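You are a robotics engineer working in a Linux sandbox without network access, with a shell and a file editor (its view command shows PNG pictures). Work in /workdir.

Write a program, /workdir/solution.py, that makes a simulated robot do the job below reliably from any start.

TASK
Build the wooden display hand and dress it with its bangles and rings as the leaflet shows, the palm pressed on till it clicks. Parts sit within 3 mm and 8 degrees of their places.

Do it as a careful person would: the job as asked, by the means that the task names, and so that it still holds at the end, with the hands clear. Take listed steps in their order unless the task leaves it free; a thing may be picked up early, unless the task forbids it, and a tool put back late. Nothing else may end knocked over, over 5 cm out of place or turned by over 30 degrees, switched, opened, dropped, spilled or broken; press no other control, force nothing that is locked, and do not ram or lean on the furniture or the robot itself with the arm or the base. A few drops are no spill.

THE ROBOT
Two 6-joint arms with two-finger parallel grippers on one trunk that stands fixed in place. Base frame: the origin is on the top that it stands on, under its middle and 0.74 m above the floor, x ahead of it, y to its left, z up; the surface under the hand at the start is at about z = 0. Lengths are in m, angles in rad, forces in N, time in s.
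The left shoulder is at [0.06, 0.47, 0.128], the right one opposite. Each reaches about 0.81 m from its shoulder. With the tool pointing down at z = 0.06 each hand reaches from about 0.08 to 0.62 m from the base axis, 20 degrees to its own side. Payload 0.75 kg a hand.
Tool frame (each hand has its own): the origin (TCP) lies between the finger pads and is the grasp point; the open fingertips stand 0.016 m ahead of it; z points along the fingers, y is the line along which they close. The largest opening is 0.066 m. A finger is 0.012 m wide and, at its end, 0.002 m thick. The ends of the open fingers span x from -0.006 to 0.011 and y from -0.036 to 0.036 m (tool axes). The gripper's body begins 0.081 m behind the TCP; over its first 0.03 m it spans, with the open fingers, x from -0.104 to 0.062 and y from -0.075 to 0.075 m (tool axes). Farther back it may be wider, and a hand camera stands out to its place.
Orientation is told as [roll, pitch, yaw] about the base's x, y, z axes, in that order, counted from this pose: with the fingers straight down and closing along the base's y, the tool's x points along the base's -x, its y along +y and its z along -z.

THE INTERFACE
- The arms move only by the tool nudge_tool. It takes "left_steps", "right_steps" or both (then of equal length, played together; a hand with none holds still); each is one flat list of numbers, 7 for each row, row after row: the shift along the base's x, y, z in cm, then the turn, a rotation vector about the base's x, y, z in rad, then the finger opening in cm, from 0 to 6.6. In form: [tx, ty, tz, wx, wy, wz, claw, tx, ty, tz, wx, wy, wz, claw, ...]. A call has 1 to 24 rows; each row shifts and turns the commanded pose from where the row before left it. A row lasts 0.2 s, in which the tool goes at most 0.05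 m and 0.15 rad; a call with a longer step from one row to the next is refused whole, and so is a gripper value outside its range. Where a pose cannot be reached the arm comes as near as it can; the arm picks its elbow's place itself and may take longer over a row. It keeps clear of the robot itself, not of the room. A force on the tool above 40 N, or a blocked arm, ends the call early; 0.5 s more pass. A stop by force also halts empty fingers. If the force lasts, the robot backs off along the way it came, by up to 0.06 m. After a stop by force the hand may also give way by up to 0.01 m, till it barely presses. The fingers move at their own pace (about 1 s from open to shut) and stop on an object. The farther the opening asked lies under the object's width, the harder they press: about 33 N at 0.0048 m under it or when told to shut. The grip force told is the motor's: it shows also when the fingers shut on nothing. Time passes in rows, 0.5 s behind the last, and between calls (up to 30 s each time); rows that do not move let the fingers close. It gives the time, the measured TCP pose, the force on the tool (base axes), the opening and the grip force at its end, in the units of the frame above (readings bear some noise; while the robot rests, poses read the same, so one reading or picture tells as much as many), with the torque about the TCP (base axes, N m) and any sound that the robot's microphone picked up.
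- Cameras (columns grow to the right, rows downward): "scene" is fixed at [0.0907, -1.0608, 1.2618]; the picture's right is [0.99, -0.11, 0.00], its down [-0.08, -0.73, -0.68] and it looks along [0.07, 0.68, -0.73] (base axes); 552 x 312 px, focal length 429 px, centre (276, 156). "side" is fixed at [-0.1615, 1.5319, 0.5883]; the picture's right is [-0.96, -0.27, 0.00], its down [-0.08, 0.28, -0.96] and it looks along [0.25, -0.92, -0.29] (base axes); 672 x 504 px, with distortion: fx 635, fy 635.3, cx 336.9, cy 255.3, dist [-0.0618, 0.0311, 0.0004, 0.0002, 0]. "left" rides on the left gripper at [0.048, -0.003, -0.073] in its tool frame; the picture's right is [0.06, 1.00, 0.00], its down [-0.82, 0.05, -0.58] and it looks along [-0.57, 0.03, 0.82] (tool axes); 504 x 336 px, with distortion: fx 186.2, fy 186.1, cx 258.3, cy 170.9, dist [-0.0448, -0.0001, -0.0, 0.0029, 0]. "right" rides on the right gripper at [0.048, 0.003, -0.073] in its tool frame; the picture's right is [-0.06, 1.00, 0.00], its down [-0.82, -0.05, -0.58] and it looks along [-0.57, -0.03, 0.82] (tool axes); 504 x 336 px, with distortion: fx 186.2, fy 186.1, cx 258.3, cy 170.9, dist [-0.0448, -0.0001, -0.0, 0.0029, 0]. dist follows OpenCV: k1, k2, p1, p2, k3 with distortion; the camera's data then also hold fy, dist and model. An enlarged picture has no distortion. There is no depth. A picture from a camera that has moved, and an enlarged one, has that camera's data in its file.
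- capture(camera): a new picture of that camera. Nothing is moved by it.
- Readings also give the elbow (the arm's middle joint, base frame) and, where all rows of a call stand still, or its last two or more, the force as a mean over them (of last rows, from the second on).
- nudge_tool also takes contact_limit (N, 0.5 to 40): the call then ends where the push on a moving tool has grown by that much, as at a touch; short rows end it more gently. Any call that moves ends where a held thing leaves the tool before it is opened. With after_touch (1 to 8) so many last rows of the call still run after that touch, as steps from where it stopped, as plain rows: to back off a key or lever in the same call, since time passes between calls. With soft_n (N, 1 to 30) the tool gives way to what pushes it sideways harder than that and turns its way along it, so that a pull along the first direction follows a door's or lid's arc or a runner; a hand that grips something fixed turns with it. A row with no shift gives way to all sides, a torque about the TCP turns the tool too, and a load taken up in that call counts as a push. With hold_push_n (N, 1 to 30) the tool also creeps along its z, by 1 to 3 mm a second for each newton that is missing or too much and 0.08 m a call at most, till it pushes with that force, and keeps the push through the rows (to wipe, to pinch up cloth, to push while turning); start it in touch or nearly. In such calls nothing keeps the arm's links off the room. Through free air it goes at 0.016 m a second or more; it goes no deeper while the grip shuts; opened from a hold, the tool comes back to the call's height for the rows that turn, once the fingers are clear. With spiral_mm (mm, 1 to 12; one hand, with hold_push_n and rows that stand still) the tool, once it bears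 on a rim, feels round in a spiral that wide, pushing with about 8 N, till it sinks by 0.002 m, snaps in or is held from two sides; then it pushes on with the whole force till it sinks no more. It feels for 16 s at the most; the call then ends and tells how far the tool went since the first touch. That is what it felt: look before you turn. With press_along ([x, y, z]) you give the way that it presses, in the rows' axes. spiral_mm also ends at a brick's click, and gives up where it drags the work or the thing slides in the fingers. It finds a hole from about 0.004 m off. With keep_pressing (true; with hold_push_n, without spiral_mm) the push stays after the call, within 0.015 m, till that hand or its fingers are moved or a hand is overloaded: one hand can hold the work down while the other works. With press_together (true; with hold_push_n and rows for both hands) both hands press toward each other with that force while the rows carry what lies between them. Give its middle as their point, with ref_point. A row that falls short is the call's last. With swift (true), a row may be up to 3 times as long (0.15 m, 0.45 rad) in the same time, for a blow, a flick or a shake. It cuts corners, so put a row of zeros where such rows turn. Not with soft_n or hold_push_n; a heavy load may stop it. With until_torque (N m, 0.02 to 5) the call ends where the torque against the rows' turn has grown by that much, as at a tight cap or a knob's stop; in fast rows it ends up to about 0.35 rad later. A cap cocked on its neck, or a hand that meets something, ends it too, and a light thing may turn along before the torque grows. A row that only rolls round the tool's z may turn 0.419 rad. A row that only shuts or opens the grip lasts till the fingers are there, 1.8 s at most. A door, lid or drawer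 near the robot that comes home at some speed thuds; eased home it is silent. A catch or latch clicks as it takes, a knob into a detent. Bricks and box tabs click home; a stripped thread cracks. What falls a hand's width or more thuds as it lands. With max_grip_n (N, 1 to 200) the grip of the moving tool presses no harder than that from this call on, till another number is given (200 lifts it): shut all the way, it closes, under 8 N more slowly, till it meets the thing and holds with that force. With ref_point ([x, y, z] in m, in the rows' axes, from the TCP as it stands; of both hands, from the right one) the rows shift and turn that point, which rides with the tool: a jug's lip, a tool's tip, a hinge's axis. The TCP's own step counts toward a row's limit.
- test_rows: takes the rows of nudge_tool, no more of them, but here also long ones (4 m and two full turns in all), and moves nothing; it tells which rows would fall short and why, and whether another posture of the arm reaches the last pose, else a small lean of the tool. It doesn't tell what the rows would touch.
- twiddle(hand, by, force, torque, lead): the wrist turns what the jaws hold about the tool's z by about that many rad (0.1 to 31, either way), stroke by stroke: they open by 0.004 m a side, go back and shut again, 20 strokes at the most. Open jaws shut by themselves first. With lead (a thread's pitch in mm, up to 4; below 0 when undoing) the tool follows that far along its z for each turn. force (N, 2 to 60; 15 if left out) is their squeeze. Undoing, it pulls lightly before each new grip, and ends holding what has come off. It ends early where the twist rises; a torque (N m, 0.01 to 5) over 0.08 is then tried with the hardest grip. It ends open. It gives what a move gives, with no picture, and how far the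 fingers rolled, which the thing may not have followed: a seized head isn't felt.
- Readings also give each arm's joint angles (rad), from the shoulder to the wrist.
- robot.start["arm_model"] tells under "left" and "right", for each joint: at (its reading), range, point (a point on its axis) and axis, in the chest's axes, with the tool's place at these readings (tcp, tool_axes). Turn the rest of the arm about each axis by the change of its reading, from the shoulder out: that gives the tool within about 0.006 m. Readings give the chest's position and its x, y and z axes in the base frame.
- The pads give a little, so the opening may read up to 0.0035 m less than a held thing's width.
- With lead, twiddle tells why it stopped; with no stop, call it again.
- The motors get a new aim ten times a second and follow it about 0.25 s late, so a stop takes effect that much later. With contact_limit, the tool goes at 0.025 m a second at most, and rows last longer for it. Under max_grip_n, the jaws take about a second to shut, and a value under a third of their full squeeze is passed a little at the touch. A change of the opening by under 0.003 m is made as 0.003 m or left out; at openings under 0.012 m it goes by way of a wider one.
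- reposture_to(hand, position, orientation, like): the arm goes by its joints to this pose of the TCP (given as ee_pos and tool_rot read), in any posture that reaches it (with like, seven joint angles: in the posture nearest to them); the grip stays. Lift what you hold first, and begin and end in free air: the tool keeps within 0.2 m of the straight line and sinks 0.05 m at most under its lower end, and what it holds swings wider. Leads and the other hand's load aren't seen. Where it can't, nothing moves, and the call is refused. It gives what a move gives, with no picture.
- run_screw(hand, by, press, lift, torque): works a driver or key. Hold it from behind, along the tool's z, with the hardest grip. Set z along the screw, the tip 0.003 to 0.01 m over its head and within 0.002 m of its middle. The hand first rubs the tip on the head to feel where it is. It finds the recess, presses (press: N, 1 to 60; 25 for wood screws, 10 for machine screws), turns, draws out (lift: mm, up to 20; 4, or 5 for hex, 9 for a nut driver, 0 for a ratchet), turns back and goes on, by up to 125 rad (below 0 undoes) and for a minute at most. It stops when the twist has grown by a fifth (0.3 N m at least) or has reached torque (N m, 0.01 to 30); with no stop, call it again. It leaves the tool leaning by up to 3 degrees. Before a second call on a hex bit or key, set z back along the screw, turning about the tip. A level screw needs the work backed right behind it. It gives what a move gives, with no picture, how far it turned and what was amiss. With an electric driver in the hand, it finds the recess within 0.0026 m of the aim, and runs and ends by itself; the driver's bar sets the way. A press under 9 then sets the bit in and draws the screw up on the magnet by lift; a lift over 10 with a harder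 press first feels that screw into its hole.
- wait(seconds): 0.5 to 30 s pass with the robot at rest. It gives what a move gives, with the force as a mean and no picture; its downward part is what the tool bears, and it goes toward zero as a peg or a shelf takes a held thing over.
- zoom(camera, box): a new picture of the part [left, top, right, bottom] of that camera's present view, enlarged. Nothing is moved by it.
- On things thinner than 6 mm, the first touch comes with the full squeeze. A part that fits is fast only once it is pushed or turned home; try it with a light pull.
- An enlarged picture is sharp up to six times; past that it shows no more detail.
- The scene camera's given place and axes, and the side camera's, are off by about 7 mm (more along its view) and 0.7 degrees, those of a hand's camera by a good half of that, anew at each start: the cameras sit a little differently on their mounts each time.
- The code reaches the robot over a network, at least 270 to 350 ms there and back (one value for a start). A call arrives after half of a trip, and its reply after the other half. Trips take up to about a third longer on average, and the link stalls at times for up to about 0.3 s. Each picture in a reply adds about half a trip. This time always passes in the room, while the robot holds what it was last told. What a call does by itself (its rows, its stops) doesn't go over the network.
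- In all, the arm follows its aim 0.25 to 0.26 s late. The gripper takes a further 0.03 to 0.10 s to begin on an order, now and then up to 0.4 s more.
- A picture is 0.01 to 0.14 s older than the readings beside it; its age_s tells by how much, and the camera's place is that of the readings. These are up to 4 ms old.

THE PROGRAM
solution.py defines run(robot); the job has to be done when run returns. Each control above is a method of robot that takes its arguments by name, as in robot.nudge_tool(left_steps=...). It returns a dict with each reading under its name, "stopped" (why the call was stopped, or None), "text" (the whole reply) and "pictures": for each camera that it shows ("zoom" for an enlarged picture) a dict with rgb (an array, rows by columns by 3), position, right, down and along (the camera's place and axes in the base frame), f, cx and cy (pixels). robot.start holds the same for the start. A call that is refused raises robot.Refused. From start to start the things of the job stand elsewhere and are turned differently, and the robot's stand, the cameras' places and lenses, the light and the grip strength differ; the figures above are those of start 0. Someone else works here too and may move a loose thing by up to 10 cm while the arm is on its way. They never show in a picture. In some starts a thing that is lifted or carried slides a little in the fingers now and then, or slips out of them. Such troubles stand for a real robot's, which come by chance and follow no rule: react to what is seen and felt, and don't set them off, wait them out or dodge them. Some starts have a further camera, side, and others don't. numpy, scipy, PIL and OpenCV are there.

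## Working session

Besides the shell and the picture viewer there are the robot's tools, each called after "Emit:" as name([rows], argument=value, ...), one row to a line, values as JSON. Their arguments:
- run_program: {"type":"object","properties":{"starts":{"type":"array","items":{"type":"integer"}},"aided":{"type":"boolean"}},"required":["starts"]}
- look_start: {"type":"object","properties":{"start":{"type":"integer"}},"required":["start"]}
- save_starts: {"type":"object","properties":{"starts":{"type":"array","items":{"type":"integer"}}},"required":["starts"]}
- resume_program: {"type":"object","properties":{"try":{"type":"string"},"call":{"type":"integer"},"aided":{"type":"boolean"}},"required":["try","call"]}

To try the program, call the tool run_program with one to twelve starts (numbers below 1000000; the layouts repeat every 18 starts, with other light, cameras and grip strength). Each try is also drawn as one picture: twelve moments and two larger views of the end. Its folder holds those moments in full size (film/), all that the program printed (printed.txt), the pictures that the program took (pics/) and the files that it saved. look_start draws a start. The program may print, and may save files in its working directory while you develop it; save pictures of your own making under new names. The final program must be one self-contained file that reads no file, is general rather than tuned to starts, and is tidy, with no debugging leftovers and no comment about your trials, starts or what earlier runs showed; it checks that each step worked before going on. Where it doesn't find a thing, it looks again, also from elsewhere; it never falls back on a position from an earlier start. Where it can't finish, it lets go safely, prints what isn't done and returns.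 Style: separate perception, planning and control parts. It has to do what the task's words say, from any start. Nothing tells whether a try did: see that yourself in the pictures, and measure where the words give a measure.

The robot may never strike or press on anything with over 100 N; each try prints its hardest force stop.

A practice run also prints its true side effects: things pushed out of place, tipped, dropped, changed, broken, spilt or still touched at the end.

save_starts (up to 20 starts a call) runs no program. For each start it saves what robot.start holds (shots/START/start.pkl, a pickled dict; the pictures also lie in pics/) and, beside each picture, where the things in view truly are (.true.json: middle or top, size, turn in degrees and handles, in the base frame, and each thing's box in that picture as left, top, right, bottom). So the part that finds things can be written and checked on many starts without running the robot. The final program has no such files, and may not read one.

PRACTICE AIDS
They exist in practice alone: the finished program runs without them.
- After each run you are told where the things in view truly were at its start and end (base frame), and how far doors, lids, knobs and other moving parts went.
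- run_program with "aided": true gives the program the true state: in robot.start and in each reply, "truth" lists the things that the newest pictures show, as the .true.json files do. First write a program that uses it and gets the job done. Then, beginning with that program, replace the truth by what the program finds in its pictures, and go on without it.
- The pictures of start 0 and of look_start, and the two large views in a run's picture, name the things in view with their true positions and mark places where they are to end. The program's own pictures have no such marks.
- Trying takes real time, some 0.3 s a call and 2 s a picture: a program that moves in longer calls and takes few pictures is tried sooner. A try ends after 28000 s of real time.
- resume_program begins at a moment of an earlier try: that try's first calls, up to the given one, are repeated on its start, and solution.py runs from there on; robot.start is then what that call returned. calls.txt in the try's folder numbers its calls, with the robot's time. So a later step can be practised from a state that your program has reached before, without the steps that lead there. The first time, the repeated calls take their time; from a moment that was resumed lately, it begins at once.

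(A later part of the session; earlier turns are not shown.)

```bash
cd /workdir && cat src/60_room.py src/65_plans.py
```

```text
# ======================================================================================
# Planning: free space, paths and viewpoints
# ======================================================================================

OPEN = 0.066
BODY_BALLS = np.array([*[(x, y, -88, 17) for x in (-9, 7) for y in range(-63, 64, 21)],
                       (30, 0, -89, 12), (47, 0, -85, 16), (-12, 0, -120, 34), (-8, 0, -155, 34), (-58, 0, -122, 22),
                       *[(x, y, z, 22) for x, z in ((-80, -121), (-99, -112)) for y in (-10, 10)]]) * MM
MAST_BALLS = np.vstack([np.linspace((0, 0, 0.06, 0.032), (-0.17, 0, 0.55, 0.032), 18), (-0.12, 0, 0.63, 0.08)])
JAW_BACKS = (0.7, 5, 10, 16, 24, 34, 46, 60, 76)
NIMBLE = np.r_[np.repeat(np.interp(JAW_BACKS, (10, 76), (4, 1.5)), 8), np.ones(len(BODY_BALLS))]


def hand_balls(opening):
    """Balls (x, y, z, radius) that fill the jaws and the gripper's body, in the tool's frame."""
    balls = []
    for back in JAW_BACKS:
        low, high, inner, thick = jaw_section(min(back, 65))
        for x in np.linspace(low + thick / 4, high - thick / 4, 4):
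            balls += [(x, side * (opening / MM / 2 + inner + thick / 2), JAW_TIP - back, thick / 2) for side in (1, -1)]
    return np.vstack([np.array(balls) * MM, BODY_BALLS])


def moved_balls(T, balls):
    return np.c_[apply(T, balls[:, :3]), balls[:, 3]]


def arm_balls(points):
    """Balls along the upper arm, then along the forearm."""
    return np.vstack([np.c_[np.linspace(points[1], points[2], 8), np.full(8, 0.048)],
                      np.c_[np.linspace(points[2], points[3], 9)[1:], np.full(8, 0.036)]])


def ball_gaps(a, b):
    return (cdist(a[:, :3], b[:, :3]) - b[:, 3]).min(1, initial=1.0) - a[:, 3]


def other_side(side):
    return "left" if side == "right" else "right"


class Room:
    """What one arm has to keep clear of, as believed now."""

    def __init__(self, belief, side, opening=None, ignore=(), alone=False, reserved=()):
        self.kin = belief.arms[side].kin
        self.hand = hand_balls(belief.arms[side].opening if opening is None else opening)
        self.load = np.zeros((0, 4))
        placed = [(np.eye(4), solid) for solid in self.furniture(belief)]
        for name in belief.things():
            if name in ignore:
                continue
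            if belief.root(name) == side:
                skin = apply(belief.between(side, name), KIT[name].skin)
                self.load = np.vstack([self.load, np.c_[skin, np.zeros(len(skin))]])
            else:
                placed += [(belief.pose(name), solid) for solid in KIT[name].solids]
        views = np.array([inverse(T @ solid.local) for T, solid in placed])
        self.turns, self.shifts = views[:, :3, :3].reshape(-1, 3).T, views[:, :3, 3]
        self.sizes = np.array([solid.sizes for _, solid in placed])
        lowest = (apply(belief.pose(side), np.vstack([self.hand, self.load])[:, :3]))[:, 2].min()
        self.floor = np.clip(lowest - 0.03, 0, ROD_TOP * MM) if belief.lacks_parts() else 0
        mate, self.mate = belief.arms[other_side(side)], np.zeros((0, 4))
        for joints in [] if alone else [belief.true_joints(mate.side), *reserved]:
            T, points, _ = mate.kin.chain(joints)
            self.mate = np.vstack([self.mate, moved_balls(T, hand_balls(mate.opening))[::3], arm_balls(points)])
        self.mate[:, 3] += np.minimum(0.6 * self.mate[:, 3], 0.012)
        self.balls = np.vstack([MAST_BALLS, self.mate])

    @staticmethod
    def furniture(belief):
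        """The robot's own stands and the screen behind the table; until found, wherever the leaflet may be."""
        solids = [drum(48, 0, 75)]
        for arm in belief.arms.values():
            x, y, _ = arm.kin.shoulder / MM
            solids += [drum(110, 0, 22, at=pose((x, y, 0))), drum(72, 0, 95, at=pose((x, y, 0))),
                       Solid(75, 60, 0, 70, at=pose((x - 130, y, 0)))]
        if "leaflet" in belief:
            back = max(belief.pose("leaflet")[0, 3] / MM + 105, 660)
            return solids + [Solid(50, 900, 0, 480, at=pose((back + 50, 0, 0)))]
        return solids + [Solid(50, 900, 0, 480, at=pose((710, 0, 0))), Solid(100, 450, 0, 270, at=pose((610, 250, 0)))]

    def distances(self, points):
        p = np.abs((points @ self.turns).reshape(len(points), -1, 3) + self.shifts) - self.sizes[:, :3]
        flat = np.hypot(*np.maximum(p[..., :2], 0).T).T + np.minimum(p[..., :2].max(2), 0) - self.sizes[:, 3]
        flat = np.maximum(flat, -flat - self.sizes[:, 4])
        return (np.hypot(np.maximum(flat, 0), np.maximum(p[..., 2], 0))
                + np.minimum(np.maximum(flat, p[..., 2]), 0)).min(1)

    def gaps(self, balls, floor=0.0):
        solids = np.minimum(self.distances(balls[:, :3]), balls[:, 2] - floor) - balls[:, 3]
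        return np.minimum(solids, ball_gaps(balls, self.balls))

    def clearance(self, joints, working=False):
        """Least distance of the arm, its hand and its load from anything. At work the jaws need less room."""
        T, points, _ = self.kin.chain(joints)
        hand, links = moved_balls(T, self.hand if working else np.vstack([self.hand, self.load])), arm_balls(points)
        gaps = self.gaps(np.vstack([hand, links[4:]]), self.floor)
        if working:
            gaps[:len(hand)] = (gaps[:len(hand)] + 1.5 * MM) * NIMBLE
        out = (points[3] - points[0]) @ rz(joints[0])[:, 0]
        return min(gaps.min(), ball_gaps(hand, links[:-3]).min() + 0.005, out - 0.05)

    def apart(self, joints):
        """Least distance from the other arm."""
        T, points, _ = self.kin.chain(joints)
        return ball_gaps(np.vstack([moved_balls(T, self.hand), arm_balls(points)]), self.mate).min()

    def passes(self, a, b, room):
        n = int(np.abs((b - a) * (0.6, 0.6, 0.45, 0.2, 0.25, 0.12)).sum() / 0.02) + 2
        order = sorted(range(1, n), key=lambda i: -(i & -i))
        return all(self.clearance(a + (b - a) * i / n) >= room for i in order)

    def path(self, start, goal):
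        """Joint waypoints from start to goal, or None."""
        room = min(0.028, self.clearance(start) - 0.002, self.clearance(goal) - 0.002)
        if self.passes(start, goal, room):
            return [start, goal]
        chance = np.random.default_rng(0)
        trees = [[[start]], [[goal]]]
        for attempt in range(400):
            own, far = trees[attempt % 2], trees[1 - attempt % 2]
            if attempt < 8:
                branch = own[0]
                via = self.kin.solve(shifted(self.kin.forward(branch[-1]), UP * 0.05 * (1 + attempt // 2)))
            else:
                branch = own[chance.integers(len(own))]
                via = branch[-1] + (far[0][0] - branch[-1]) * chance.uniform(0, 0.7, 6) + chance.normal(0, 0.25, 6)
            via = np.clip(via, self.kin.low, self.kin.high)
            if self.clearance(via) < 0.03 or not self.passes(branch[-1], via, room if len(branch) == 1 else 0.025):
                continue
            own.append(branch + [via])
            for end in sorted(far, key=lambda b: np.abs(b[-1] - via).max() + len(b))[:3]:
                if self.passes(via, end[-1], room if len(end) == 1 else 0.025):
                    route = own[-1] + end[::-1]
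                    return route[::-1] if attempt % 2 else route
        return None

    def sees(self, eye, target, short=0.035):
        """Whether the line of sight is free until shortly before the target."""
        line = np.linspace(eye, target + unit(eye - target) * short, 24)
        return self.gaps(np.c_[line, np.full(24, 0.003)]).min() > 0

    def viewpoint(self, start, mount, target, cost, distances=(0.17, 0.22, 0.28, 0.36), short=0.035, aside=17 * DEG):
        """Joints from which the hand's camera sees a target; cost rates the direction toward the camera."""
        options = []
        base = heading(target - self.kin.shoulder)
        for azimuth in base + np.arange(-180, 180, 15) * DEG:
            for slant in np.arange(5, 86, 10) * DEG:
                sight = tool_axes(azimuth, slant)
                rating = cost(-sight[:, 2])
                if not np.isfinite(rating):
                    continue
                for roll in (0, np.pi / 2, -np.pi / 2, 0.9 * np.pi, -0.9 * np.pi):
                    R = sight @ rz(roll) @ ry(aside)
                    for distance in distances:
                        eye = target - sight[:, 2] * distance
                        joints = self.kin.solve(pose(eye - R @ mount[:3, 3], R))
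                        if self.kin.margin(joints) > 0.08:
                            options.append((rating + 4 * distance + 0.2 * np.abs(joints - start).max(), joints, eye))
        for _, joints, eye in sorted(options, key=lambda option: option[0]):
            if self.clearance(joints) > 0.03 and self.apart(joints) > 0.042 and self.sees(eye, target, short):
                return joints
        return None


# ======================================================================================
# Planning: grasps, seats and the place of the foot
# ======================================================================================

STAND_OFF = pose((0, 0, -0.055))
TURNS = [pose((0, 0, 0), rz(a)) for a in np.arange(0, 360, 15) * DEG]
PLACES = np.array([(x, y, 0) for x in np.arange(0.16, 0.45, 0.04) for y in np.arange(-0.44, 0.45, 0.04)])


def in_metres(T):
    return pose(T[:3, 3] * MM, T[:3, :3])


class Grasp:
    """The tool's pose in a part's frame, with the opening before (mm), the part's width (mm) and the squeeze (N)."""

    def __init__(self, point, axes, beyond, opening, width, squeeze, merit, back=STAND_OFF):
        self.pose = pose(np.array(point) * MM, axes) @ pose(UP * beyond * MM - TIP)
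        self.opening, self.width, self.squeeze, self.merit = opening * MM, width * MM, squeeze, merit
        self.back = back


def grasps(name):
    """The ways to hold a part; a round part may be turned freely in each."""
    def tilted(tilts, best):
        return [(tool_axes(0, t * DEG), abs(np.sin(t * DEG)), -abs(t - best) / 60) for t in tilts]

    if name == "foot":
        return [Grasp((0, 0, z), rz(a) @ axes, 11, 30, 5, 200, 2 * merit - z / 100, pose(-UP * (150 - z) * MM))
                for z in (48, 108) for a in (0, np.pi) for axes, _, merit in tilted((12, 25, 40), 25)]
    if name == "wrist":
        return [Grasp((0, 0, 42), axes, 6 * lean, 66, 56.5, 200, merit)
                for axes, lean, merit in tilted((-15, 0, 15, 30, 45, 60, 70), 20)]
    if name == "palm":
        socket = SOCKETS["thumb"]
        return [Grasp(apply(socket, (-1, 0, -4.5)), socket[:3, :3] @ rz(face * lean * DEG) @ rx(face * (90 + tilt) * DEG) @ rz(face * roll),
                      5.5, 29, 23.6, 200, -0.1 * roll - abs(lean - 19) / 30 - abs(tilt - 10) / 60)
                for face in (1, -1) for lean in (13, 19, 25) for tilt in (0, 10, 20) for roll in (np.pi / 2, -np.pi / 2)]
    if name in BANGLES:
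        return [Grasp((0, y, 5.5 + 3 * lean), axes, 0, 22, 4.8, 200, merit)
                for y in (32.1, -32.1) for axes, lean, merit in tilted((-15, 0, 15, 30, 45), 10)]
    if name in DIGITS:
        radius, length, _ = DIGITS[name]
        return [Grasp((0, 0, 0.55 * length), axes, 4.5, 2 * radius + 14, 1.92 * radius, 200, merit)
                for axes, _, merit in tilted((0, 15, 30, 45, 60, 75, 90, 110, 130), 30)]
    return [Grasp((0, 0, 1.8 + 4 * lean), axes, 0, 33, 22.6, 18, merit)
            for axes, lean, merit in tilted((0, 10, 20, 30, 40, 50, 60), 20)]


class Seat:
    """A part's place on its bearer. Heights above it, in mm: where the two first meet, and where to let go."""

    def __init__(self, bearer, place, entry, release=0.0, nose=0.0, stand=None):
        self.bearer, self.stand, self.pose = bearer, stand or bearer, in_metres(place)
        self.entry, self.release, self.nose = entry * MM, release * MM, UP * nose * MM

    def lifted(self, height):
        return self.pose @ pose(UP * height)


SEATS = {"wrist": Seat("foot", pose(UP * FOOT_TOP), ROD_TOP - FOOT_TOP),
         **{name: Seat("wrist", pose(UP * BANGLE_TOP * i), WRIST_TOP - BANGLE_TOP * i, 58 - BANGLE_TOP * i)
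            for i, name in enumerate(BANGLES)},
         "palm": Seat("foot", pose(UP * (FOOT_TOP + WRIST_TOP)), ROD_TOP - FOOT_TOP - WRIST_TOP, stand="wrist"),
         **{name: Seat("palm", SOCKETS[name], PEG, nose=-PEG) for name in DIGITS},
         **{name: Seat(finger, pose(UP * RING_TOP * i), DIGITS[finger][1] - RING_TOP * i, 6)
            for name, finger, i in RINGS}}
PRESS_POINTS = {"palm": np.array([-5, 0, 92]) * MM, **{name: UP * size[1] * MM for name, size in DIGITS.items()}}
HOVER = 0.03


def seat_offset(belief, name):
    """Where a part's leading end is in the frame of its seat, and by how much the part leans there."""
    seat = SEATS[name]
    T = inverse(seat.pose) @ belief.between(seat.bearer, name)
    return apply(T, seat.nose) - seat.nose, angle_between(T[:3, 2], UP)


def turns(name):
    return TURNS[:1] if name in ("palm", "foot") else TURNS


def ease(kin, poses, spare):
    """How well the joints follow a run of tool poses; minus infinity if they cannot."""
    joints = np.array([kin.solve(T) for T in poses])
    margin = min(kin.margin(q) for q in joints)
    if margin < spare or np.abs(np.diff(joints, axis=0)).max(initial=0) > 1:
        return -np.inf
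    return 1.5 * np.sqrt(min(margin, 0.45) / 0.45) - np.abs(joints[0]) @ (0, 0, 0, 0.15, 0, 0.06)


def best_of(room, options, spare=0.04):
    """Of (merit, tool poses, choice), the rating and the choice that the arm manages best."""
    rated = [(merit + ease(room.kin, poses, spare), poses, choice) for merit, poses, choice in options]
    best = (-np.inf, None)
    for rating, poses, choice in sorted(rated, key=lambda option: -option[0]):
        if rating <= best[0]:
            break
        clear = min(room.clearance(room.kin.solve(T), True) for T in poses)
        rating -= 1.5 * max(1 - clear / 0.025, 0)
        if clear > min(0.006, spare) and rating > best[0]:
            best = (rating, choice)
    return best


class Planner:
    """Chooses the hand, the grasp and the way onto the seat."""

    def __init__(self, belief):
        self.belief = belief
        self.failed = []

    def seat_poses(self, name, hold, bearer=None):
        """Tool poses over the seat, at the release and drawn back, for a tool pose in the part's frame."""
        seat = SEATS[name]
        bearer = self.belief.pose(seat.bearer) if bearer is None else bearer
        over, down = (bearer @ seat.lifted(height) @ hold for height in (seat.entry + HOVER, seat.release))
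        return [over, down, down @ STAND_OFF]

    def seating(self, side, name, hold, width, spare):
        """Rating and turn of a held part on its seat."""
        room = Room(self.belief, side, width + 0.004, [name, "wrist"] if name in BANGLES else [name], True)
        return best_of(room, [(0, self.seat_poses(name, turn @ hold), turn) for turn in turns(name)], spare)

    def picking(self, side, name, grasp, spare):
        """Rating and tool pose, in the part's frame, for taking it from where it is."""
        options, part = [], self.belief.pose(name)
        for turn in turns(name):
            T = part @ turn @ grasp.pose
            misses = sum(norm(step_between(T, other) * (20, 20, 20, 1, 1, 1)) < 0.3 for other in self.failed)
            if T[2, 2] < 0:
                options.append((grasp.merit - 0.3 * misses, [T @ STAND_OFF, T, shifted(T, UP * 0.05)], turn @ grasp.pose))
        return best_of(Room(self.belief, side, grasp.opening, [name], True), options, spare)

    def fetching(self, name):
        """Rating, and the side, grasp and tool pose in the part's frame that serve best for taking and seating."""
        best, choice = -np.inf, None
        for spare in (0.1, 0.03):
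            for side in self.belief.arms:
                for grasp in sorted(grasps(name), key=lambda grasp: -grasp.merit):
                    rating, hold = self.picking(side, name, grasp, spare) if grasp.merit + 3 > best else (-np.inf, None)
                    if rating + 1.5 > best:
                        rating += self.seating(side, name, grasp.pose, grasp.width, spare)[0]
                        if rating > best:
                            best, choice = rating, (side, grasp, hold)
            if choice:
                break
        return best, choice

    def taking(self, name):
        """The side, grasp and tool pose in the part's frame that serve best for taking alone."""
        options = [(*self.picking(side, name, grasp, 0.03), side, grasp)
                   for side in self.belief.arms for grasp in grasps(name)]
        _, hold, side, grasp = max(options, key=lambda option: option[0])
        return None if hold is None else (side, grasp, hold)

    def release(self, side, name):
        """The widest opening, up to 3 cm more, at which the jaws keep clear of all that is around the held part."""
        joints = self.belief.true_joints(side)
        openings = np.minimum(self.belief.arms[side].opening + np.arange(8, 33, 4) * MM, OPEN)
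        clear = [Room(self.belief, side, opening, [name]).clearance(joints, True) for opening in openings]
        return openings[np.minimum.accumulate(clear) >= min(clear[0] - 1e-4, 0.022)][-1]

    def pressing(self, name, point):
        """Side and tool pose, in the part's frame, that set the shut fingertips on a point of it."""
        choices = []
        for side in self.belief.arms:
            options = []
            for tilt in (0, 12, 24, 36):
                for turn in TURNS:
                    hold = pose(point, turn[:3, :3] @ tool_axes(0, tilt * DEG)) @ pose(-TIP)
                    poses = [self.belief.pose(name) @ shifted(hold, UP * h) for h in (0.04, 0.004)]
                    options.append((-tilt / 60, poses, (side, hold)))
            choices.append(best_of(Room(self.belief, side, 0.0, [name], True), options))
        return max(choices, key=lambda choice: choice[0])[1]

    def laying(self, side, name):
        """A tool pose that lays the held part on a free spot of the table, if it can be so that it is easy to fit."""
        room, hold = Room(self.belief, side, None, [name], True), self.belief.between(name, side)
        spots = PLACES[room.distances(PLACES) > KIT[name].shape.radius + 0.04]
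        spots = spots[np.argsort(np.abs(norm(spots - room.kin.shoulder) - 0.4) + 0.3 * np.abs(spots[:, 1]))[:40:5]]
        rests, options = list(resting_poses(name)), []
        for some in rests[::-1] if name in DIGITS else [rests[0] + rests[1]] if name == "palm" else rests:
            for place in [] if options else [centred(name, rest, spot) for spot in spots for rest in some[::2]]:
                poses = [T for T in (place @ turn @ hold for turn in turns(name)) if T[2, 2] < -0.2]
                rating, best = best_of(room, [(0, [shifted(T, UP * 0.05), T, T @ STAND_OFF], T) for T in poses])
                if best is not None:
                    options.append((rating, best, place))
        options.sort(key=lambda option: -option[0])
        rated = [(rating + 2 * max(Planner(self.belief.supposing(name, place)).fetching(name)[0], -3), T)
                 for rating, T, place in options[:36:2]]
        return max(rated, key=lambda pair: pair[0], default=(0, None))[1]


class FootPlanner:
    """Chooses where the foot should stand for the arms to reach all seats, and the strokes that slide it there."""

    def __init__(self, belief):
        self.belief = belief

    @staticmethod
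    def way(start, goal, n=8):
        step = step_between(start, goal)
        return [stepped(start, step * share) for share in np.linspace(0, 1, n + 1)]

    def holds(self, name):
        """Arm, tool pose in the part's frame and rating of the best few ways to take a part."""
        planner = Planner(self.belief)
        holds = [(arm.kin, grasp.pose, planner.picking(side, name, grasp, 0.1)[0])
                 for side, arm in self.belief.arms.items() for grasp in grasps(name)]
        return sorted(holds, key=lambda hold: -hold[2])

    def rehearse(self, foot):
        """Rating of the hardest steps if the foot stands like this."""
        belief, ratings = self.belief.supposing("foot", foot), []
        for name, seat in SEATS.items():
            if belief.parents[name] != seat.bearer and name in ("wrist", "palm", "thumb", "gold ring", "blue ring"):
                ratings.append(max(Planner(belief).fetching(name)[0], -3))
            belief.locals[name], belief.parents[name] = seat.pose, seat.bearer
        return min(ratings) / 2 + np.mean(ratings) - 8 * max(0.21 - foot[0, 3], 0)

    def place(self):
        """Rating and pose of the place where the foot serves best, of those that it can be slid to."""
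        start, planner = levelled(self.belief.pose("foot")), Planner(self.belief)
        room = Room(self.belief, "left", None, ["foot", *self.belief.resting_on("foot")], True)
        palm_holds = [hold for hold in self.holds("palm")[:14:2] if np.isfinite(hold[2])]
        options = []
        for spot in [start[:3, 3], *PLACES[np.abs(PLACES[:, 1]) < 0.16]]:
            gaps = room.distances(np.linspace(start[:3, 3], spot, 20) + UP * 0.004) - 0.066
            if gaps.min() < min(gaps[0], 0.026) - 0.002:
                continue
            reach = 5 * max(spot[0] - 0.28, 0) + 6 * max(0.21 - spot[0], 0) + 5 * max(abs(spot[1] - 0.03) - 0.04, 0)
            for turn in TURNS:
                goal = pose(spot, turn[:3, :3] @ start[:3, :3])
                effort = step_between(start, goal)
                effort = 1.5 * norm(effort[:3]) + 0.08 * norm(effort[3:]) + 0.3
                palm = max([rating + ease(kin, planner.seat_poses("palm", hold, goal), 0.1)
                            for kin, hold, rating in palm_holds], default=-np.inf)
                options.append((palm - reach - effort - 10 * max(0.04 - gaps[-1], 0), effort, goal))
        tried = [(self.rehearse(start), start)]
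        for _, effort, goal in sorted(options, key=lambda option: -option[0]):
            if len(tried) < 8 and all(norm(step_between(goal, T) * (8, 8, 0, 0, 0, 1)) > 0.45 for _, T in tried[1:]):
                tried.append((self.rehearse(goal) - effort, goal))
        return max(tried, key=lambda pair: pair[0])

    def stroke(self, goal):
        """Side, grasp and the foot's poses for the stroke that gets it farthest toward its place."""
        way = self.way(levelled(self.belief.pose("foot")), goal)
        choices = []
        for side in self.belief.arms:
            options = []
            for grasp in grasps("foot"):
                for n in range(2, len(way) + 1):
                    poses = [T @ grasp.pose for T in way[:n]]
                    options.append((grasp.merit + 0.3 * n, [poses[0] @ grasp.back, *poses, poses[-1] @ grasp.back],
                                    (side, grasp, way[0], way[n - 1])))
            choices.append(best_of(Room(self.belief, side, 0.03, ["foot"], True), options, 0.08))
        return max(choices, key=lambda choice: choice[0])[1]
```

```bash
cd /workdir && cat src/70_arm.py src/55_eyes.py src/35_kit.py
```

```text
# ======================================================================================
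# Control: one arm
# ======================================================================================


class Trouble(Exception):
    """A step did not work."""


def rows_for(step):
    return int(max(norm(step[:3]) / 0.049, norm(step[3:]) / 0.148)) + 1


class Friction:
    """How far each joint's aim has to lead it, for its sag and its friction. A Kalman filter learns it."""

    LOCAL = 0.004

    def __init__(self, kin):
        self.kin, self.pull = kin, np.zeros(3)
        self.values = np.r_[-9, -4, -2.5, -5, -8, 0, 2.3, 7, 8, 1, 2.5, 2.5, 0, 1.9, 0.3, 20, 1, 0, np.zeros(12)] * 1e-3
        self.cov = np.diag(np.r_[0, 1, 1, 5, 5, 0, 1, 3, 3, 1, 1.5, 1.5, 0, 0.6, 0.8, 8, 2, 0,
                                 np.full(6, 1), np.full(6, 4)] * 1e-3) ** 2

    def terms(self, joints, ways):
        """Sag, friction, friction under load, an error of the aim itself, and what holds near this posture alone."""
        burden, J = self.kin.burden(joints, self.pull), self.kin.jacobian(joints)
        J[3:] = self.kin.forward(joints)[:3, :3].T @ J[3:]
        return np.hstack([np.diag(burden), np.diag(ways), np.diag(ways * np.abs(burden)),
                          np.linalg.solve(J.T @ J + 1e-4 * np.eye(6), J.T), np.eye(6)])

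    def doubt_aim(self, deviations):
        self.cov[18:24, 18:24] += np.diag(deviations) ** 2

    def lead(self, joints, ways):
        return self.terms(joints, ways) @ self.values

    def learn(self, joints, ways, lead, travel):
        """The joints that have just moved show the lead which their way needs."""
        self.doubt_aim(spread(0.15, 0.03))
        self.cov[-6:, -6:] += np.eye(6) * self.LOCAL ** 2 * min(travel / 0.5 + 0.01, 1)
        for terms, seen in zip(self.terms(joints, ways)[ways != 0], lead[ways != 0]):
            gap = seen - terms @ self.values
            gain = self.cov @ terms / (terms @ self.cov @ terms + 0.0025 ** 2 + 0.1 * gap ** 2)
            self.values = self.values + gain * gap
            self.cov = self.cov - np.outer(gain, terms @ self.cov)


class Arm:
    """Turns the joints' waypoints into rows and keeps the readings."""

    def __init__(self, robot, side, fellows):
        self.robot, self.side, self.fellows = robot, side, fellows
        self.kin = Kinematics(robot.start["arm_model"][side], np.array(robot.start["chest position"]))
        self.friction = Friction(self.kin)
        self.read(robot.start)
        self.claw, self.clicks = min(self.opening, OPEN), 0
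        self.aim = self.kin.forward(self.joints - (0, 0.010, 0.008, 0, 0, 0))

    def stand_at(self, T):
        self.pose, self.joints = T, self.kin.solve(T)

    def read(self, reply):
        turn = Rotation.from_euler("xyz", reply[self.side + "_tool_rot"]).as_matrix()
        self.stand_at(pose(reply[self.side + "_ee_pos"], turn @ ry(np.pi)))
        self.force = np.array(reply[self.side + "_contact_force"])
        self.opening = reply[self.side + "_opening"]

    def send(self, aims, **options):
        """One call. Returns why it was stopped, if it was. A call that falls short leaves the aim in doubt."""
        rows = []
        for before, aim in zip([self.aim, *aims], aims):
            step = step_between(before, aim)
            n = rows_for(step)
            rows += [*(step[:3] * 100 / n), *(step[3:] / n), self.claw * 100] * n
        reply = self.robot.nudge_tool(**{self.side + "_steps": [round(float(x), 5) for x in rows]}, **options)
        self.aim = aims[-1]
        for arm in self.fellows.values():
            arm.read(reply)
        if reply["stopped"] or "out of reach" in reply["text"]:
            self.aim = self.kin.forward(self.joints + self.friction.lead(self.joints, np.zeros(6)))
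            self.friction.doubt_aim(spread(7, 1.5))
        self.clicks += any(sound in str(reply.get("heard")) for sound in ("snap", "click"))
        return reply["stopped"]

    def grip(self, opening, **options):
        self.claw = float(np.clip(opening, 0, OPEN))
        self.send([self.aim], **options)

    def holds(self):
        return self.claw == 0 and self.opening > 1.2 * MM

    def lead(self):
        return self.kin.solve(self.aim) - self.joints

    def bear(self, pull):
        """Stay in place and pull with about this force."""
        still = np.zeros(6)
        before = self.friction.lead(self.joints, still)
        self.friction.pull = pull
        ways = np.sign(self.friction.lead(self.joints, still) - before) / 2
        self.send([self.kin.forward(self.joints + self.friction.lead(self.joints, ways))] * 2)

    def follow(self, waypoints, rest=1, free=True):
        """One row for each waypoint. A joint that keeps its way keeps at least the lead that it has."""
        start, lead = self.joints, self.lead()
        push = lead - self.friction.lead(start, np.zeros(6))
        aims, last = [], start
        for joints in waypoints:
            ways = np.sign(joints - last) * (np.abs(joints - last) > 0.0012)
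            sag = self.friction.lead(joints, np.zeros(6))
            needed = self.friction.lead(joints, np.ones(6)) - sag
            kept = ways * push * (np.abs(joints - start) < 0.03)
            push = np.where(ways != 0, ways * np.maximum(needed, kept), push)
            last = np.where(ways != 0, joints, last)
            aim, before = self.kin.forward(last + sag + push), aims[-1] if aims else self.aim
            step = step_between(before, aim)
            n = rows_for(step)
            aims += [stepped(before, step * (i + 1) / n) for i in range(n)]
        aims += aims[-1:] * rest
        for part in np.array_split(aims, -(-len(aims) // 24)):
            if stopped := self.send(part):
                raise Trouble(f"the {self.side} arm was {stopped}")
        if free:
            moved = self.joints - (waypoints[-7] if len(waypoints) > 7 else start)
            ways = np.sign(moved) * (np.abs(moved) > 0.005) * (moved * push > 0)
            self.friction.learn(self.joints, ways, self.lead(), np.abs(self.joints - start).max())

    def travel(self, route):
        """Along a route of joint waypoints, easing in and out."""
        fine = np.vstack([np.linspace(a, b, 25)[1:] for a, b in zip(route, route[1:])])
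        fine = np.vstack([route[0], fine])
        poses = [self.kin.forward(joints) for joints in fine]
        steps = np.array([step_between(a, b) for a, b in zip(poses, poses[1:])])
        rows = np.max([norm(steps[:, :3]) / 0.042, norm(steps[:, 3:]) / 0.135,
                       np.abs(np.diff(fine, axis=0)).max(1) / 0.2], 0)
        clock = np.r_[0, np.cumsum(rows)]
        n = int(clock[-1]) + 3
        pace = np.minimum(np.minimum(np.arange(n) + 1, np.arange(n)[::-1] + 0.6) / 2.5, 1)
        marks = np.cumsum(pace) / pace.sum() * clock[-1]
        self.follow(np.array([np.interp(marks, clock, column) for column in fine.T]).T)


class Hands:
    """Moves the hands to true poses, as the belief has them."""

    def __init__(self, arms, belief):
        self.arms, self.belief = arms, belief

    def reading(self, side, joints):
        return joints - self.belief.joint_error(side, joints)

    def go(self, side, joints):
        """By a free path."""
        arm = self.arms[side]
        route = Room(self.belief, side, max(arm.opening, arm.claw)).path(self.belief.true_joints(side), joints)
        if route is None:
            raise Trouble(f"the {side} arm has no free path")
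        arm.travel([self.reading(side, q) for q in route])

    def park(self, side):
        kin = self.arms[side].kin
        y = np.sign(kin.shoulder[1])
        self.go(side, kin.solve(pose(kin.shoulder + (0.22, -0.02 * y, 0.15), tool_axes(-0.1 * y, 0))))

    def reach(self, side, poses):
        """Go to the first of some tool poses, with the other arm out of the way of all of them."""
        joints = [self.arms[side].kin.solve(T) for T in poses]
        way = np.linspace(self.belief.true_joints(side), joints[0], 12)
        room = Room(self.belief, side)
        if any(room.apart(q) < 0.04 for q in (*joints, *way[2:])):
            self.park(other_side(side))
        self.go(side, joints[0])

    def withdraw(self, side):
        """Back an empty hand out of where it is and raise it over the things on the table."""
        kin, room = self.arms[side].kin, Room(self.belief, side)
        here = self.belief.pose(side)
        if room.clearance(kin.solve(here)) < 0.012:
            ways = (here @ STAND_OFF, shifted(here, UP * 0.05))
            self.line(side, max(ways, key=lambda T: room.clearance(kin.solve(T))), 0.008, free=False)
        here = self.belief.pose(side)
        if here[2, 3] < 0.18:
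            raised = kin.solve(shifted(here, UP * (0.2 - here[2, 3])))
            if kin.margin(raised) > 0 and room.clearance(raised) > 0.025:
                self.go(side, raised)
            else:
                self.park(side)

    def line(self, side, goal, pace=0.012, **options):
        """Straight to a pose, by rows of at most this length."""
        arm, start = self.arms[side], self.belief.pose(side)
        step = step_between(start, goal)
        n = int(max(norm(step[:3]) / pace, norm(step[3:]) / (6 * pace))) + 1
        route = [self.reading(side, arm.kin.solve(stepped(start, step * (i + 1) / n))) for i in range(n)]
        arm.follow(route, **options)

    def shift(self, side, shift, pace=0.012, **options):
        self.line(side, shifted(self.belief.pose(side), shift), pace, **options)

    def drag(self, side, goal, lift, force):
        """Straight to a pose against a rubbing load. Returns the force that this seems to need."""
        way = unit((goal - self.belief.pose(side))[:3, 3] * (1, 1, 0))
        self.arms[side].bear(UP * lift + way * force)
        self.line(side, goal, 0.008, rest=0, free=False)
        return np.clip(force + 300 * (goal - self.belief.pose(side))[:3, 3] @ way, 0, 12)

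    def levers(self, side, point):
        """How the joints shift and turn a point that rides on the hand."""
        J = self.arms[side].kin.jacobian(self.belief.true_joints(side))
        J[:3] += np.cross(J[3:].T, self.belief.pose(side)[:3, :3] @ point).T
        return J

    def settle(self, side, goal, point, axis=UP, across=0.5 * MM, along=1.8 * MM, tries=8):
        """Work a point that rides on the hand to its place; the light joints do the fine work."""
        arm = self.arms[side]
        weights = np.eye(6) / (1.3 * DEG)
        weights[:3, :3] = (np.eye(3) - np.outer(axis, axis)) / across + np.outer(axis, axis) / along
        for attempt in range(tries + 1):
            error = weights @ step_between(self.belief.pose(side) @ pose(point), goal @ pose(point))
            if max(norm(error[:3]), norm(error[3:])) < 1 + 0.1 * attempt:
                return True
            if attempt == tries:
                return False
            J = weights @ self.levers(side, point)
            reluctance = np.diag(np.square([120, 150, 120, 30, 30, 30])) / max(1, error @ error / 9)
            change = np.linalg.solve(J.T @ J + reluctance, J.T @ error)
            arm.follow([arm.joints + np.clip(0.85 * change, -0.08, 0.08)])

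    def dip(self, side, goal, point, axis, gap, depth):
        """Enter a hole with the shoulder joint alone, so that no other joint jerks the point aside."""
        way = self.levers(side, point)[:3, 1]
        rate = -way @ axis
        self.settle(side, shifted(goal, -way * gap / rate), point, unit(way))
        gap = (apply(self.belief.pose(side), point) - apply(goal, point)) @ axis
        arm = self.arms[side]
        arm.follow(np.linspace(arm.joints, arm.joints + np.eye(6)[1] * (gap + depth) / rate, 5)[1:], free=False)

    def wiggle(self, side, axes):
        """Circle the aim about the third axis, so that a chamfer slides off the rim that it bears on."""
        arm = self.arms[side]
        circles = [axes @ rz(1.05 * i)[:, 0] * radius for i, radius in enumerate(np.linspace(2, 4.8, 15) * MM)]
        arm.send([shifted(arm.aim, shift) for shift in (*circles, 0, 0)])


LEAST_SUPPORT = {"leaflet": 0.96, "case": 0.86, **dict.fromkeys(BANGLES, 0.68)}


class Eyes:
    """Takes pictures and keeps the belief in step with them."""

    def __init__(self, robot, arms, belief):
        self.robot, self.arms, self.belief = robot, arms, belief
        self.lenses, self.mounts = {}, {}
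        for side, arm in arms.items():
            data = robot.start["pictures"][side]
            self.lenses[side] = data
            self.mounts[side] = inverse(arm.pose) @ camera_pose(data)
            belief.put(side + " camera", side, self.mounts[side], spread(3.5, 0.35))
            belief.put(side + " jaws", side, np.eye(4), spread(0.2, 0.1))

    def picture(self, side, points=None, margin=0.02):
        """A picture of a hand's camera, enlarged around the points if any are given."""
        lens = self.lenses[side]
        if points is None:
            data = self.robot.capture(camera=side)["pictures"][side]
        else:
            size = np.array(lens["rgb"].shape[1::-1], float)
            seen = apply(inverse(self.belief.pose(side + " camera")), points)
            depth = np.maximum(seen[:, 2:], 0.03)
            rays = np.clip(seen[:, :2] / depth, -2, 2)
            pixels = rays * (1 + lens["dist"][0] * norm(rays)[:, None] ** 2) * lens["f"] + (lens["cx"], lens["cy"])
            pad = margin * lens["f"] / depth
            low, high = np.maximum((pixels - pad).min(0), 0), np.minimum((pixels + pad).max(0), size)
            half = size * np.clip(((high - low) / size).max(), 1 / 5, 0.95) / 2
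            middle = np.clip((low + high) / 2, half, size - half)
            box = [round(float(x), 1) for x in (*(middle - half), *(middle + half))]
            data = self.robot.zoom(camera=side, box=box)["pictures"]["zoom"]
        arm, camera = self.arms[side], camera_pose(data)
        self.mounts[side] = stepped(self.mounts[side], 0.15 * step_between(self.mounts[side], inverse(arm.pose) @ camera))
        arm.stand_at(camera @ inverse(self.mounts[side]))
        self.belief.age()
        return Picture(data, side + " camera")

    def in_view(self, camera, but=()):
        """All shapes that may hide something, with their poses in the camera."""
        view = inverse(self.belief.pose(camera))
        shapes = [(KIT[name].shape, view @ self.belief.pose(name)) for name in self.belief.things() if name not in but]
        for side, arm in self.arms.items():
            hand = view @ self.belief.pose(side)
            shapes.append((jaws_shape(arm.opening, (72, 65, 52, 0)), hand))
            if camera != side + " camera":
                shapes.append((GRIPPER_BODY, hand))
        return shapes

    def fit(self, picture, name):
        camera = picture.camera
        return Fit(picture, KIT[name].shape, self.belief.between(camera, name), self.belief.doubt(camera, name),
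                   self.in_view(camera, [name]))

    def track(self, picture, name):
        """Fit a thing where it is believed, or else where it shows clearly better if it has been moved or has slid."""
        belief, fit = self.belief, self.fit(picture, name)
        if fit.share < 0.3 or fit.support > 0.93 and fit.surprise < 4:
            return fit
        cov, parent = belief.cov.copy(), belief.parents[name]
        if parent in self.arms:
            belief.loosen(name, spread(3, 5), TIP)
        else:
            belief.loosen(name, spread((1, 1, 0.4), 2) if parent else spread((12, 12, 0.3), (0.2, 0.2, 8)))
        moved = self.fit(picture, name)
        better = moved.score > 1.1 * fit.score or fit.surprise > 4
        if better and moved.support > LEAST_SUPPORT.get(name, 0.85):
            return moved
        belief.cov = cov
        return fit

    def accept(self, name, fit, least):
        seen = fit.support >= least and (fit.share >= 0.15 or len(fit.outline) > 40) and fit.surprise < 7
        if seen:
            self.belief.absorb(name, fit)
        return seen

    def confirm(self, picture, name, least=0.55):
        """Whether the picture shows the thing about where it is believed; if so the belief is sharpened."""
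        return self.accept(name, self.track(picture, name), least)

    def follow_stand(self, picture, name):
        """Find a thing and all that it rests on again; they may have given a little."""
        stand = [*self.belief.bearers(name), name]
        self.belief.loosen(stand[0], spread((0.3, 0.3, 0.05), (0.03, 0.03, 0.15)))
        self.belief.loosen(name, spread((0.15, 0.15, 0.03), 0.1))
        return [self.confirm(picture, thing) for thing in stand][-1]

    def look(self, side, name, margin=0.02, least=0.55):
        """Whether a close picture shows the thing about where it is believed."""
        picture = self.picture(side, apply(self.belief.pose(name), KIT[name].skin), margin)
        return self.confirm(picture, name, least)

    def find_jaws(self, picture, side):
        """Learn how a camera stands to a hand from the jaws in its view."""
        name, camera = side + " jaws", picture.camera
        fit = Fit(picture, jaws_shape(self.arms[side].opening, (42, 0)), self.belief.between(camera, name),
                  self.belief.doubt(camera, name))
        if fit.support > 0.88:
            self.belief.absorb(name, fit)
        return fit.support > 0.88


class Solid:
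    """A block with rounded upright edges, or its wall alone, for telling what the arms would touch."""

    def __init__(self, half_x, half_y, low, high, corner=0.0, wall=None, at=np.eye(4)):
        self.local = pose(apply(at, (0, 0, (low + high) / 2)) * MM, at[:3, :3])
        self.sizes = np.array([half_x - corner, half_y - corner, (high - low) / 2, corner, wall or 1e4]) * MM


def drum(radius, low, high, wall=None, at=np.eye(4)):
    return Solid(radius, radius, low, high, radius, wall, at)


class Part:
    """Girth (mm) is the radius of the largest circle inside its outline as it lies on the table."""

    def __init__(self, shape, material, girth, solids):
        self.shape, self.material, self.girth, self.solids = shape, material, girth * MM, solids
        hull = shape.corners[ConvexHull(shape.corners).vertices]
        self.skin = hull[np.unique((hull / 0.009).round(), axis=0, return_index=True)[1]]


SCENERY = ("leaflet", "case")
BANGLES = ("red bangle", "white bangle", "green bangle")
FINGERS = ("index", "middle", "third", "little")
RINGS = (("gold ring", "index", 0), ("silver ring", "third", 0), ("blue ring", "third", 1))
KIT = {"foot": Part(FOOT, "iron", 62, [drum(66, 0, FOOT_TOP), Solid(6, 2.5, 0, ROD_TOP)]),
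       "wrist": Part(WRIST, "wood", 28, [drum(28.5, 0, 58), drum(23, 0, WRIST_TOP)]),
       "palm": Part(PALM, "wood", 38, [Solid(33, 18, 0, 26, 18), Solid(46, 14, 26, 72, 14),
                                       Solid(20, 13, 20, 48, 13, at=pose((-45, 0, 0))),
                                       *[drum(11.5, -20, 0, at=T) for T in SOCKETS.values()]]),
       "board": Part(BOARD, "wood", 46, [Solid(110, 52.5, 0, 5), Solid(110, 19, 0, 22, at=pose((0, 33.5, 0))),
                                         *[drum(10.5, -18, 0, at=pose(p)) for p in BOARD_POSTS]]),
       "leaflet": Part(LEAFLET, "card", 140, [Solid(210, 3, 0, 297, at=LEAFLET_FACE), Solid(210, 97, 0, 4),
                                               Solid(130, 45, 0, 190, at=pose((0, 50, 0)))]),
       "case": Part(CASE, "card", 55, [Solid(84, 60, 0, 70)]),
       **{name: Part(BANGLE, "resin", 34, [drum(34.5, 0, BANGLE_TOP, 4.3)]) for name in BANGLES},
       **{name: Part(RING, "metal", 11, [drum(11.3, 0, RING_TOP)]) for name, _, _ in RINGS},
       **{name: Part(DIGIT_SHAPES[name], "wood", size[0], [drum(size[0], 0, size[1]), drum(4, -PEG, 0)])
          for name, size in DIGITS.items()}}
```

```bash
cd /workdir && cat exp/rig.py exp/full.py st.py lg.sh ed.py ends.py; ls runs | tail -30; ls runs/029_start125 | head -30
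```

```text
import pickle, time, sys
np.set_printoptions(precision=1,suppress=True,linewidth=170)
_src=open('/workdir/dev.py').read()
exec(_src[_src.index('def truth_scene'):_src.index('def fit_group')])
def fmt(T): 
    d=pose_twist(T); return f"{(d[:3]/MM).round(1)} {(d[3:]/DEG).round(1)}"
class Tap:
    """dev wrapper: counts calls, keeps truth, prints unusual reply lines"""
    def __init__(s,robot): s.r=robot; s.start=robot.start; s.Refused=robot.Refused; s.n=0; s.truth=robot.start.get('truth'); s.t=0
    def __getattr__(s,k):
        def f(**a):
            s.n+=1; r=getattr(s.r,k)(**a)
            if r.get('truth'): s.truth=r['truth']
            s.t=r.get('time',s.t)
            if k not in('zoom','capture'):
                x=[l for l in r['text'].split('\n') if not l.startswith(('time','left_','right_','chest','head pan','left joints','right joints'))]
                if x or r['stopped'] or r.get('heard'): print(f'  [{s.n}] REPLY',r['stopped'],x)
            return r
        return f
_absorb=Belief.absorb; _fitinit=Fit.__init__; _pic=Eyes.picture; TAP=[None]; SHOTS=[]
def _p(self,side,*a,**k):
    flush(); p=_pic(self,side,*a,**k); p.n=TAP[0].n; SHOTS.append((p,[])); return p
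def _f(self,picture,shape,*a,**k):
    _fitinit(self,picture,shape,*a,**k); self.used=False
    if SHOTS and SHOTS[-1][0] is picture: SHOTS[-1][1].append(self)
def _a(self,name,fit):
    fit.used=True; _absorb(self,name,fit)
_confirm=Eyes.accept
def _c(self,name,f,least):
    r=_confirm(self,name,f,least); picture=f.picture
    if f.share>0.05: print(f"    [{picture.n}] {picture.camera[0]} {name}: {'ok' if r else 'NO'} sup {f.support:.2f} sh {f.share:.2f} sur {f.surprise:.1f} d {(f.twist[:3]/MM).round(1)} -> {fmt(self.belief.locals[name])}")
    return r
_track=Eyes.track
def _t(self,picture,name):
    c=self.belief.cov.copy(); f=_track(self,picture,name)
    if not np.allclose(c,self.belief.cov,atol=1e-12): print(f'    [{picture.n}] MOVED {name}')
    return f
def flush():
    while SHOTS:
        p,fits=SHOTS.pop(); im=p.rgb.copy()
        for f in fits:
            if len(f.outline) and (f.used or len(fits)<8):
                for x,w in zip(f.outline.at(f.placed)[1],np.resize(getattr(f,'weights',[0]),len(f.outline))):
                    if p.holds(x): im[int(x[1]+.5),int(x[0]+.5)]=((0,255,255) if w>0.4 else (0,0,255)) if f.used else (255,0,255)
        cv2.imwrite(f'v{p.n:04d}.png',im[...,::-1])
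Eyes.picture=_p; Fit.__init__=_f; Belief.absorb=_a; Eyes.accept=_c; Eyes.track=_t
def all_truth(robot):
    import glob; sys.path.insert(0,'/workdir'); from truth_all import things
    have=[int(d.split('/')[-1]) for d in glob.glob('/workdir/shots/*')]; T=list(robot.start['truth'])
    same=lambda t,u:u['name']==t['name'] and norm(np.array(u['centre'])-t['centre'])<0.006
    lay=max(range(18),key=lambda s:sum(any(same(t,u) for u in T) for t in things(s)))
    for s in have:
        if s%18==lay:
            for t in things(s):
                if not any(same(t,u) for u in T): T.append(t)
    return T
def rig(robot):
    robot=TAP[0]=Tap(robot); arms={}
    for s in('left','right'): arms[s]=Arm(robot,s,arms)
    B=Belief(arms); return robot,arms,B,Eyes(robot,arms,B),Hands(arms,B)
def seed(B,truth):
    S=truth_scene(truth); flat=spread((3,3,0.1),(0.05,0.05,2))
    get=lambda n:[T for a,T,m in S if m==n]
    for k,n in (('foot','display foot'),('wrist','wooden wrist'),('palm','wooden palm'),('thumb','wooden thumb')): B.put(k,None,get(n)[0],flat)
    B.loosen('palm',spread(0.7,0.7))
    for k,T in zip(BANGLES,get('resin bangle')): B.put(k,None,T,flat)
    B.put('board',None,get('long wooden finger')[0]@pose((0,-.0335,-.022)),flat)
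    for k,i in (('index',0),('little',1),('middle',2),('third',4)): B.put(k,'board',pose(np.array(BOARD_HOLES[i])*MM),spread((.4,.4,.2),(1,1,0)))
    for (k,_,_),p in zip(RINGS,BOARD_POSTS): B.put(k,'board',pose(np.array(p)*MM),spread((.5,.5,.2),.2))
    for t in truth:
        if t['name']=='leaflet': B.put('leaflet',None,pose((*t['centre'][:2],0),rz(t['yaw']*DEG)),flat)
def tr(name):
    return [(t['centre'],t['yaw'],t['tilt']) for t in TAP[0].truth if name in t['name']]

_send=Arm.send; MOVES=[]
def _s(self,aims,**o):
    r=_send(self,aims,**o); lead=self.kin.solve(self.aim)-self.joints
    MOVES.append(dict(n=TAP[0].n,side=self.side,aim=self.aim,q=self.joints,F=self.force,leads=np.array([self.friction.lead(self.joints,k*np.ones(6)) for k in(-1,1)])))
    who=[f.name for f in __import__('traceback').extract_stack()[-6:-1] if f.name not in('follow','send','run','<module>')]
    print(f"  [{TAP[0].n}] {TAP[0].t:.0f}s {self.side[0]} {'.'.join(who[-3:])} rows {len(aims)} F {self.force} lead {(lead*1e3).round().astype(int)} op {self.opening*1e3:.1f}")
    return r
Arm.send=_s
if 'Work' in globals():
    _sight=Work.sight
    def _si(self,side,name,*a,**k):
        o0=seat_offset(self.belief,name); r=_sight(self,side,name,*a,**k); o=seat_offset(self.belief,name)
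        print(f'  OFFSET {name} before {(o0[0]/MM).round(1)} now {(o[0]/MM).round(1)} tilt {o[1]/DEG:.1f} entry {SEATS[name].entry/MM:.0f}'); return r
    Work.sight=_si

class _P(pickle.Pickler):
    def persistent_id(s,o):
        if isinstance(o,Tap): return 'robot'
        if isinstance(o,type) and globals().get(o.__name__) is o and o.__module__==Tap.__module__: return o.__name__
class _U(pickle.Unpickler):
    def persistent_load(s,k): return TAP[0] if k=='robot' else globals()[k]
def save(obj):
    flush(); _P(open(f'state{TAP[0].n}.pkl','wb')).dump((TAP[0].n,obj)); print('STATE',TAP[0].n)
def restore(robot,path):
    TAP[0]=Tap(robot); TAP[0].n,obj=_U(open(path,'rb')).load(); return TAP[0],obj

_bg=Finder.best_guess
def _b(self,picture,name,parent,guesses,*a):
    t=time.process_time(); n=len(SHOTS[-1][1]); r=_bg(self,picture,name,parent,guesses,*a); f=r[0]
    if SHOTS[-1][0] is picture: SHOTS[-1][1][n:]=[f]
    if parent!='board': print(f"    [{picture.n}] GUESS {name} x{len(guesses)} sup {f.support:.2f} sh {f.share:.2f} sur {f.surprise:.1f} score {f.score:.0f} at {fmt(self.belief.pose(picture.camera)@f.placed)} {time.process_time()-t:.1f}s")
    return r
Finder.best_guess=_b
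TN={'foot':'display foot','board':'peg board','palm':'wooden palm','wrist':'wooden wrist','thumb':'wooden thumb','index':'medium','third':'medium','middle':'long','little':'short','leaflet':'leaflet','case':'case'}
def compare(B,truth):
    out=[]
    for n in B.things():
        c=[t for t in truth if TN.get(n,n.split()[-1]) in t['name']]
        if c:
            t=min(c,key=lambda t:norm(B.middle(n)-t['centre'])); e=norm((B.middle(n)-t['centre'])[:2]) if n!='leaflet' else norm((B.pose(n)[:3,3]-t['centre'])[:2])
            y=wrap(heading(B.pose(n)[:3,0])-t['yaw']*DEG)/DEG if n in('foot','board','palm','leaflet') else 0
            out.append(f"{n[:4]} {e*1e3:.0f}"+(f"/{y:.0f}" if y else ''))
    return ' '.join(out)
import builtins, traceback
_mount=Job.mount; _slide=Work.slide; _survey=Scout.survey; _run=run; SAID=[]
def _m(self,name):
    print('=====',name); save(self); _mount(self,name); o=seat_offset(self.belief,name)
    print('DONE',name,o[0]/MM,round(o[1]/DEG,1),'TRUE',TAP[0].truth and tr(TN.get(name,name.split()[-1])))
def _sl(self,side,grasp,a,b):
    f=lambda T:f"{(T[:2,3]*1e3).round()} {heading(T[:3,0])/DEG:.0f}"
    print('SLIDE',side,f(a),'->',f(b),'tilt %.0f z %.0f'%(angle_between(grasp.pose[:3,2],-UP)/DEG,grasp.pose[2,3]*1e3)); _slide(self,side,grasp,a,b); print('SLID',f(self.belief.pose('foot')))
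def _su(self):
    _survey(self); print('SURVEYED',TAP[0].n,[f"{n} {(self.belief.middle(n)[:2]*1e3).round()} {heading(self.belief.pose(n)[:3,0])/DEG:.0f}" for n in self.belief.things() if not self.belief.parents[n]],sorted(round(float(v),2) for v in self.finder.redness.values()),[int(self.belief.locals[n][0,3]*1e3) for n in (*FINGERS,'gold ring','silver ring','blue ring')])
Job.mount=_m; Work.slide=_sl; Scout.survey=_su
Job.__getstate__=lambda s:{k:v for k,v in vars(s).items() if k!='troubles'}
LOG=open('log.txt','w')
def print(*a,**k):
    builtins.print(*a,file=LOG,flush=True)
    if isinstance(a[0],str) and a[0].startswith(('Fitting','Moving','Stopping','Clearing','Not done','The display','CRASH')): builtins.print(f'[{TAP[0].n}]',a[0][:150])
def run(robot):
    TAP[0]=Tap(robot)
    try: _run(TAP[0])
    except Exception as e: print(traceback.format_exc()); print('CRASH '+repr(e))
    finally: flush(); pickle.dump(MOVES,open('moves.pkl','wb'))
"""load a saved job state offline with the present src"""
from dev import *
import dev,pickle
class U(pickle.Unpickler):
    def persistent_load(s,k): return None if k=='robot' else getattr(dev,k)
def state(path):
    j=U(open(path,'rb')).load()[1]; j.troubles=(Trouble,); return j
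np.set_printoptions(precision=2,suppress=True,linewidth=160)
#!/bin/bash
awk -v a=$2 -v b=$3 'match($0,/\[[0-9]+\]/){n=substr($0,RSTART+1,RLENGTH-2)+0} n>=a&&n<=b' /workdir/runs/$1/log.txt | grep -E "${4:-.}" | cut -c1-135
def sub(f,a,b):
    f='/workdir/'+f; s=open(f).read(); assert s.count(a)==1,(f,s.count(a),a[:70]); open(f,'w').write(s.replace(a,b))
def cut(f,a,b,new):
    """replace from a up to (not including) b"""
    f='/workdir/'+f; s=open(f).read(); assert s.count(a)==1,(f,s.count(a),a[:70]); i=s.index(a); j=s.index(b,i) if b else len(s); open(f,'w').write(s[:i]+new+s[j:])
"""end views of runs: last review pictures"""
import sys,glob,re,cv2,numpy as np
from mont import mont
ims=[]
for d in sorted(glob.glob(f'runs/{sys.argv[1]}_*')):
    fs=sorted((f for f in glob.glob(d+'/pics/*.png')),key=lambda f:int(f.split('/')[-1].split('_')[0]))
    calls=[l.split()[3] for l in open(d+'/calls.txt')]
    pc=[i for i,c in enumerate(calls) if c in('capture','zoom')]
    k=max(j for j in range(len(pc)-12) if pc[j+12]-pc[j]==12); off=len(fs)-len(pc)
    a,b=(cv2.imread(fs[off+k+j])[...,::-1] for j in (0,7))
    im=np.hstack([cv2.resize(x[:,84:420],(150,150),interpolation=cv2.INTER_AREA) for x in (a,b)]).copy(); cv2.putText(im,d.split('start')[1],(2,12),0,0.45,(255,255,0)); ims.append(im)
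mont(ims,'tmp/m.png',4,1)
023_start4
024_start1
024_start117
024_start121
024_start123
025_start108
025_start110
025_start111
025_start113
025_start114
025_start115
025_start118
025_start119
026_start120
026_start122
026_start124
026_start125
026_start127
026_start130
026_start134
026_start136
027_start12
027_start14
027_start8
028_start12
028_start14
029_start125
029_start126
029_start130
029_start134
calls.txt
film
film.png
log.txt
moves.pkl
pics
printed.txt
solution.py
state118.pkl
state150.pkl
state187.pkl
state221.pkl
state274.pkl
state317.pkl
state356.pkl
state391.pkl
state420.pkl
state454.pkl
state494.pkl
state75.pkl
v0005.png
v0006.png
v0007.png
v0008.png
v0009.png
v0010.png
v0011.png
v0012.png
v0013.png
v0014.png
```

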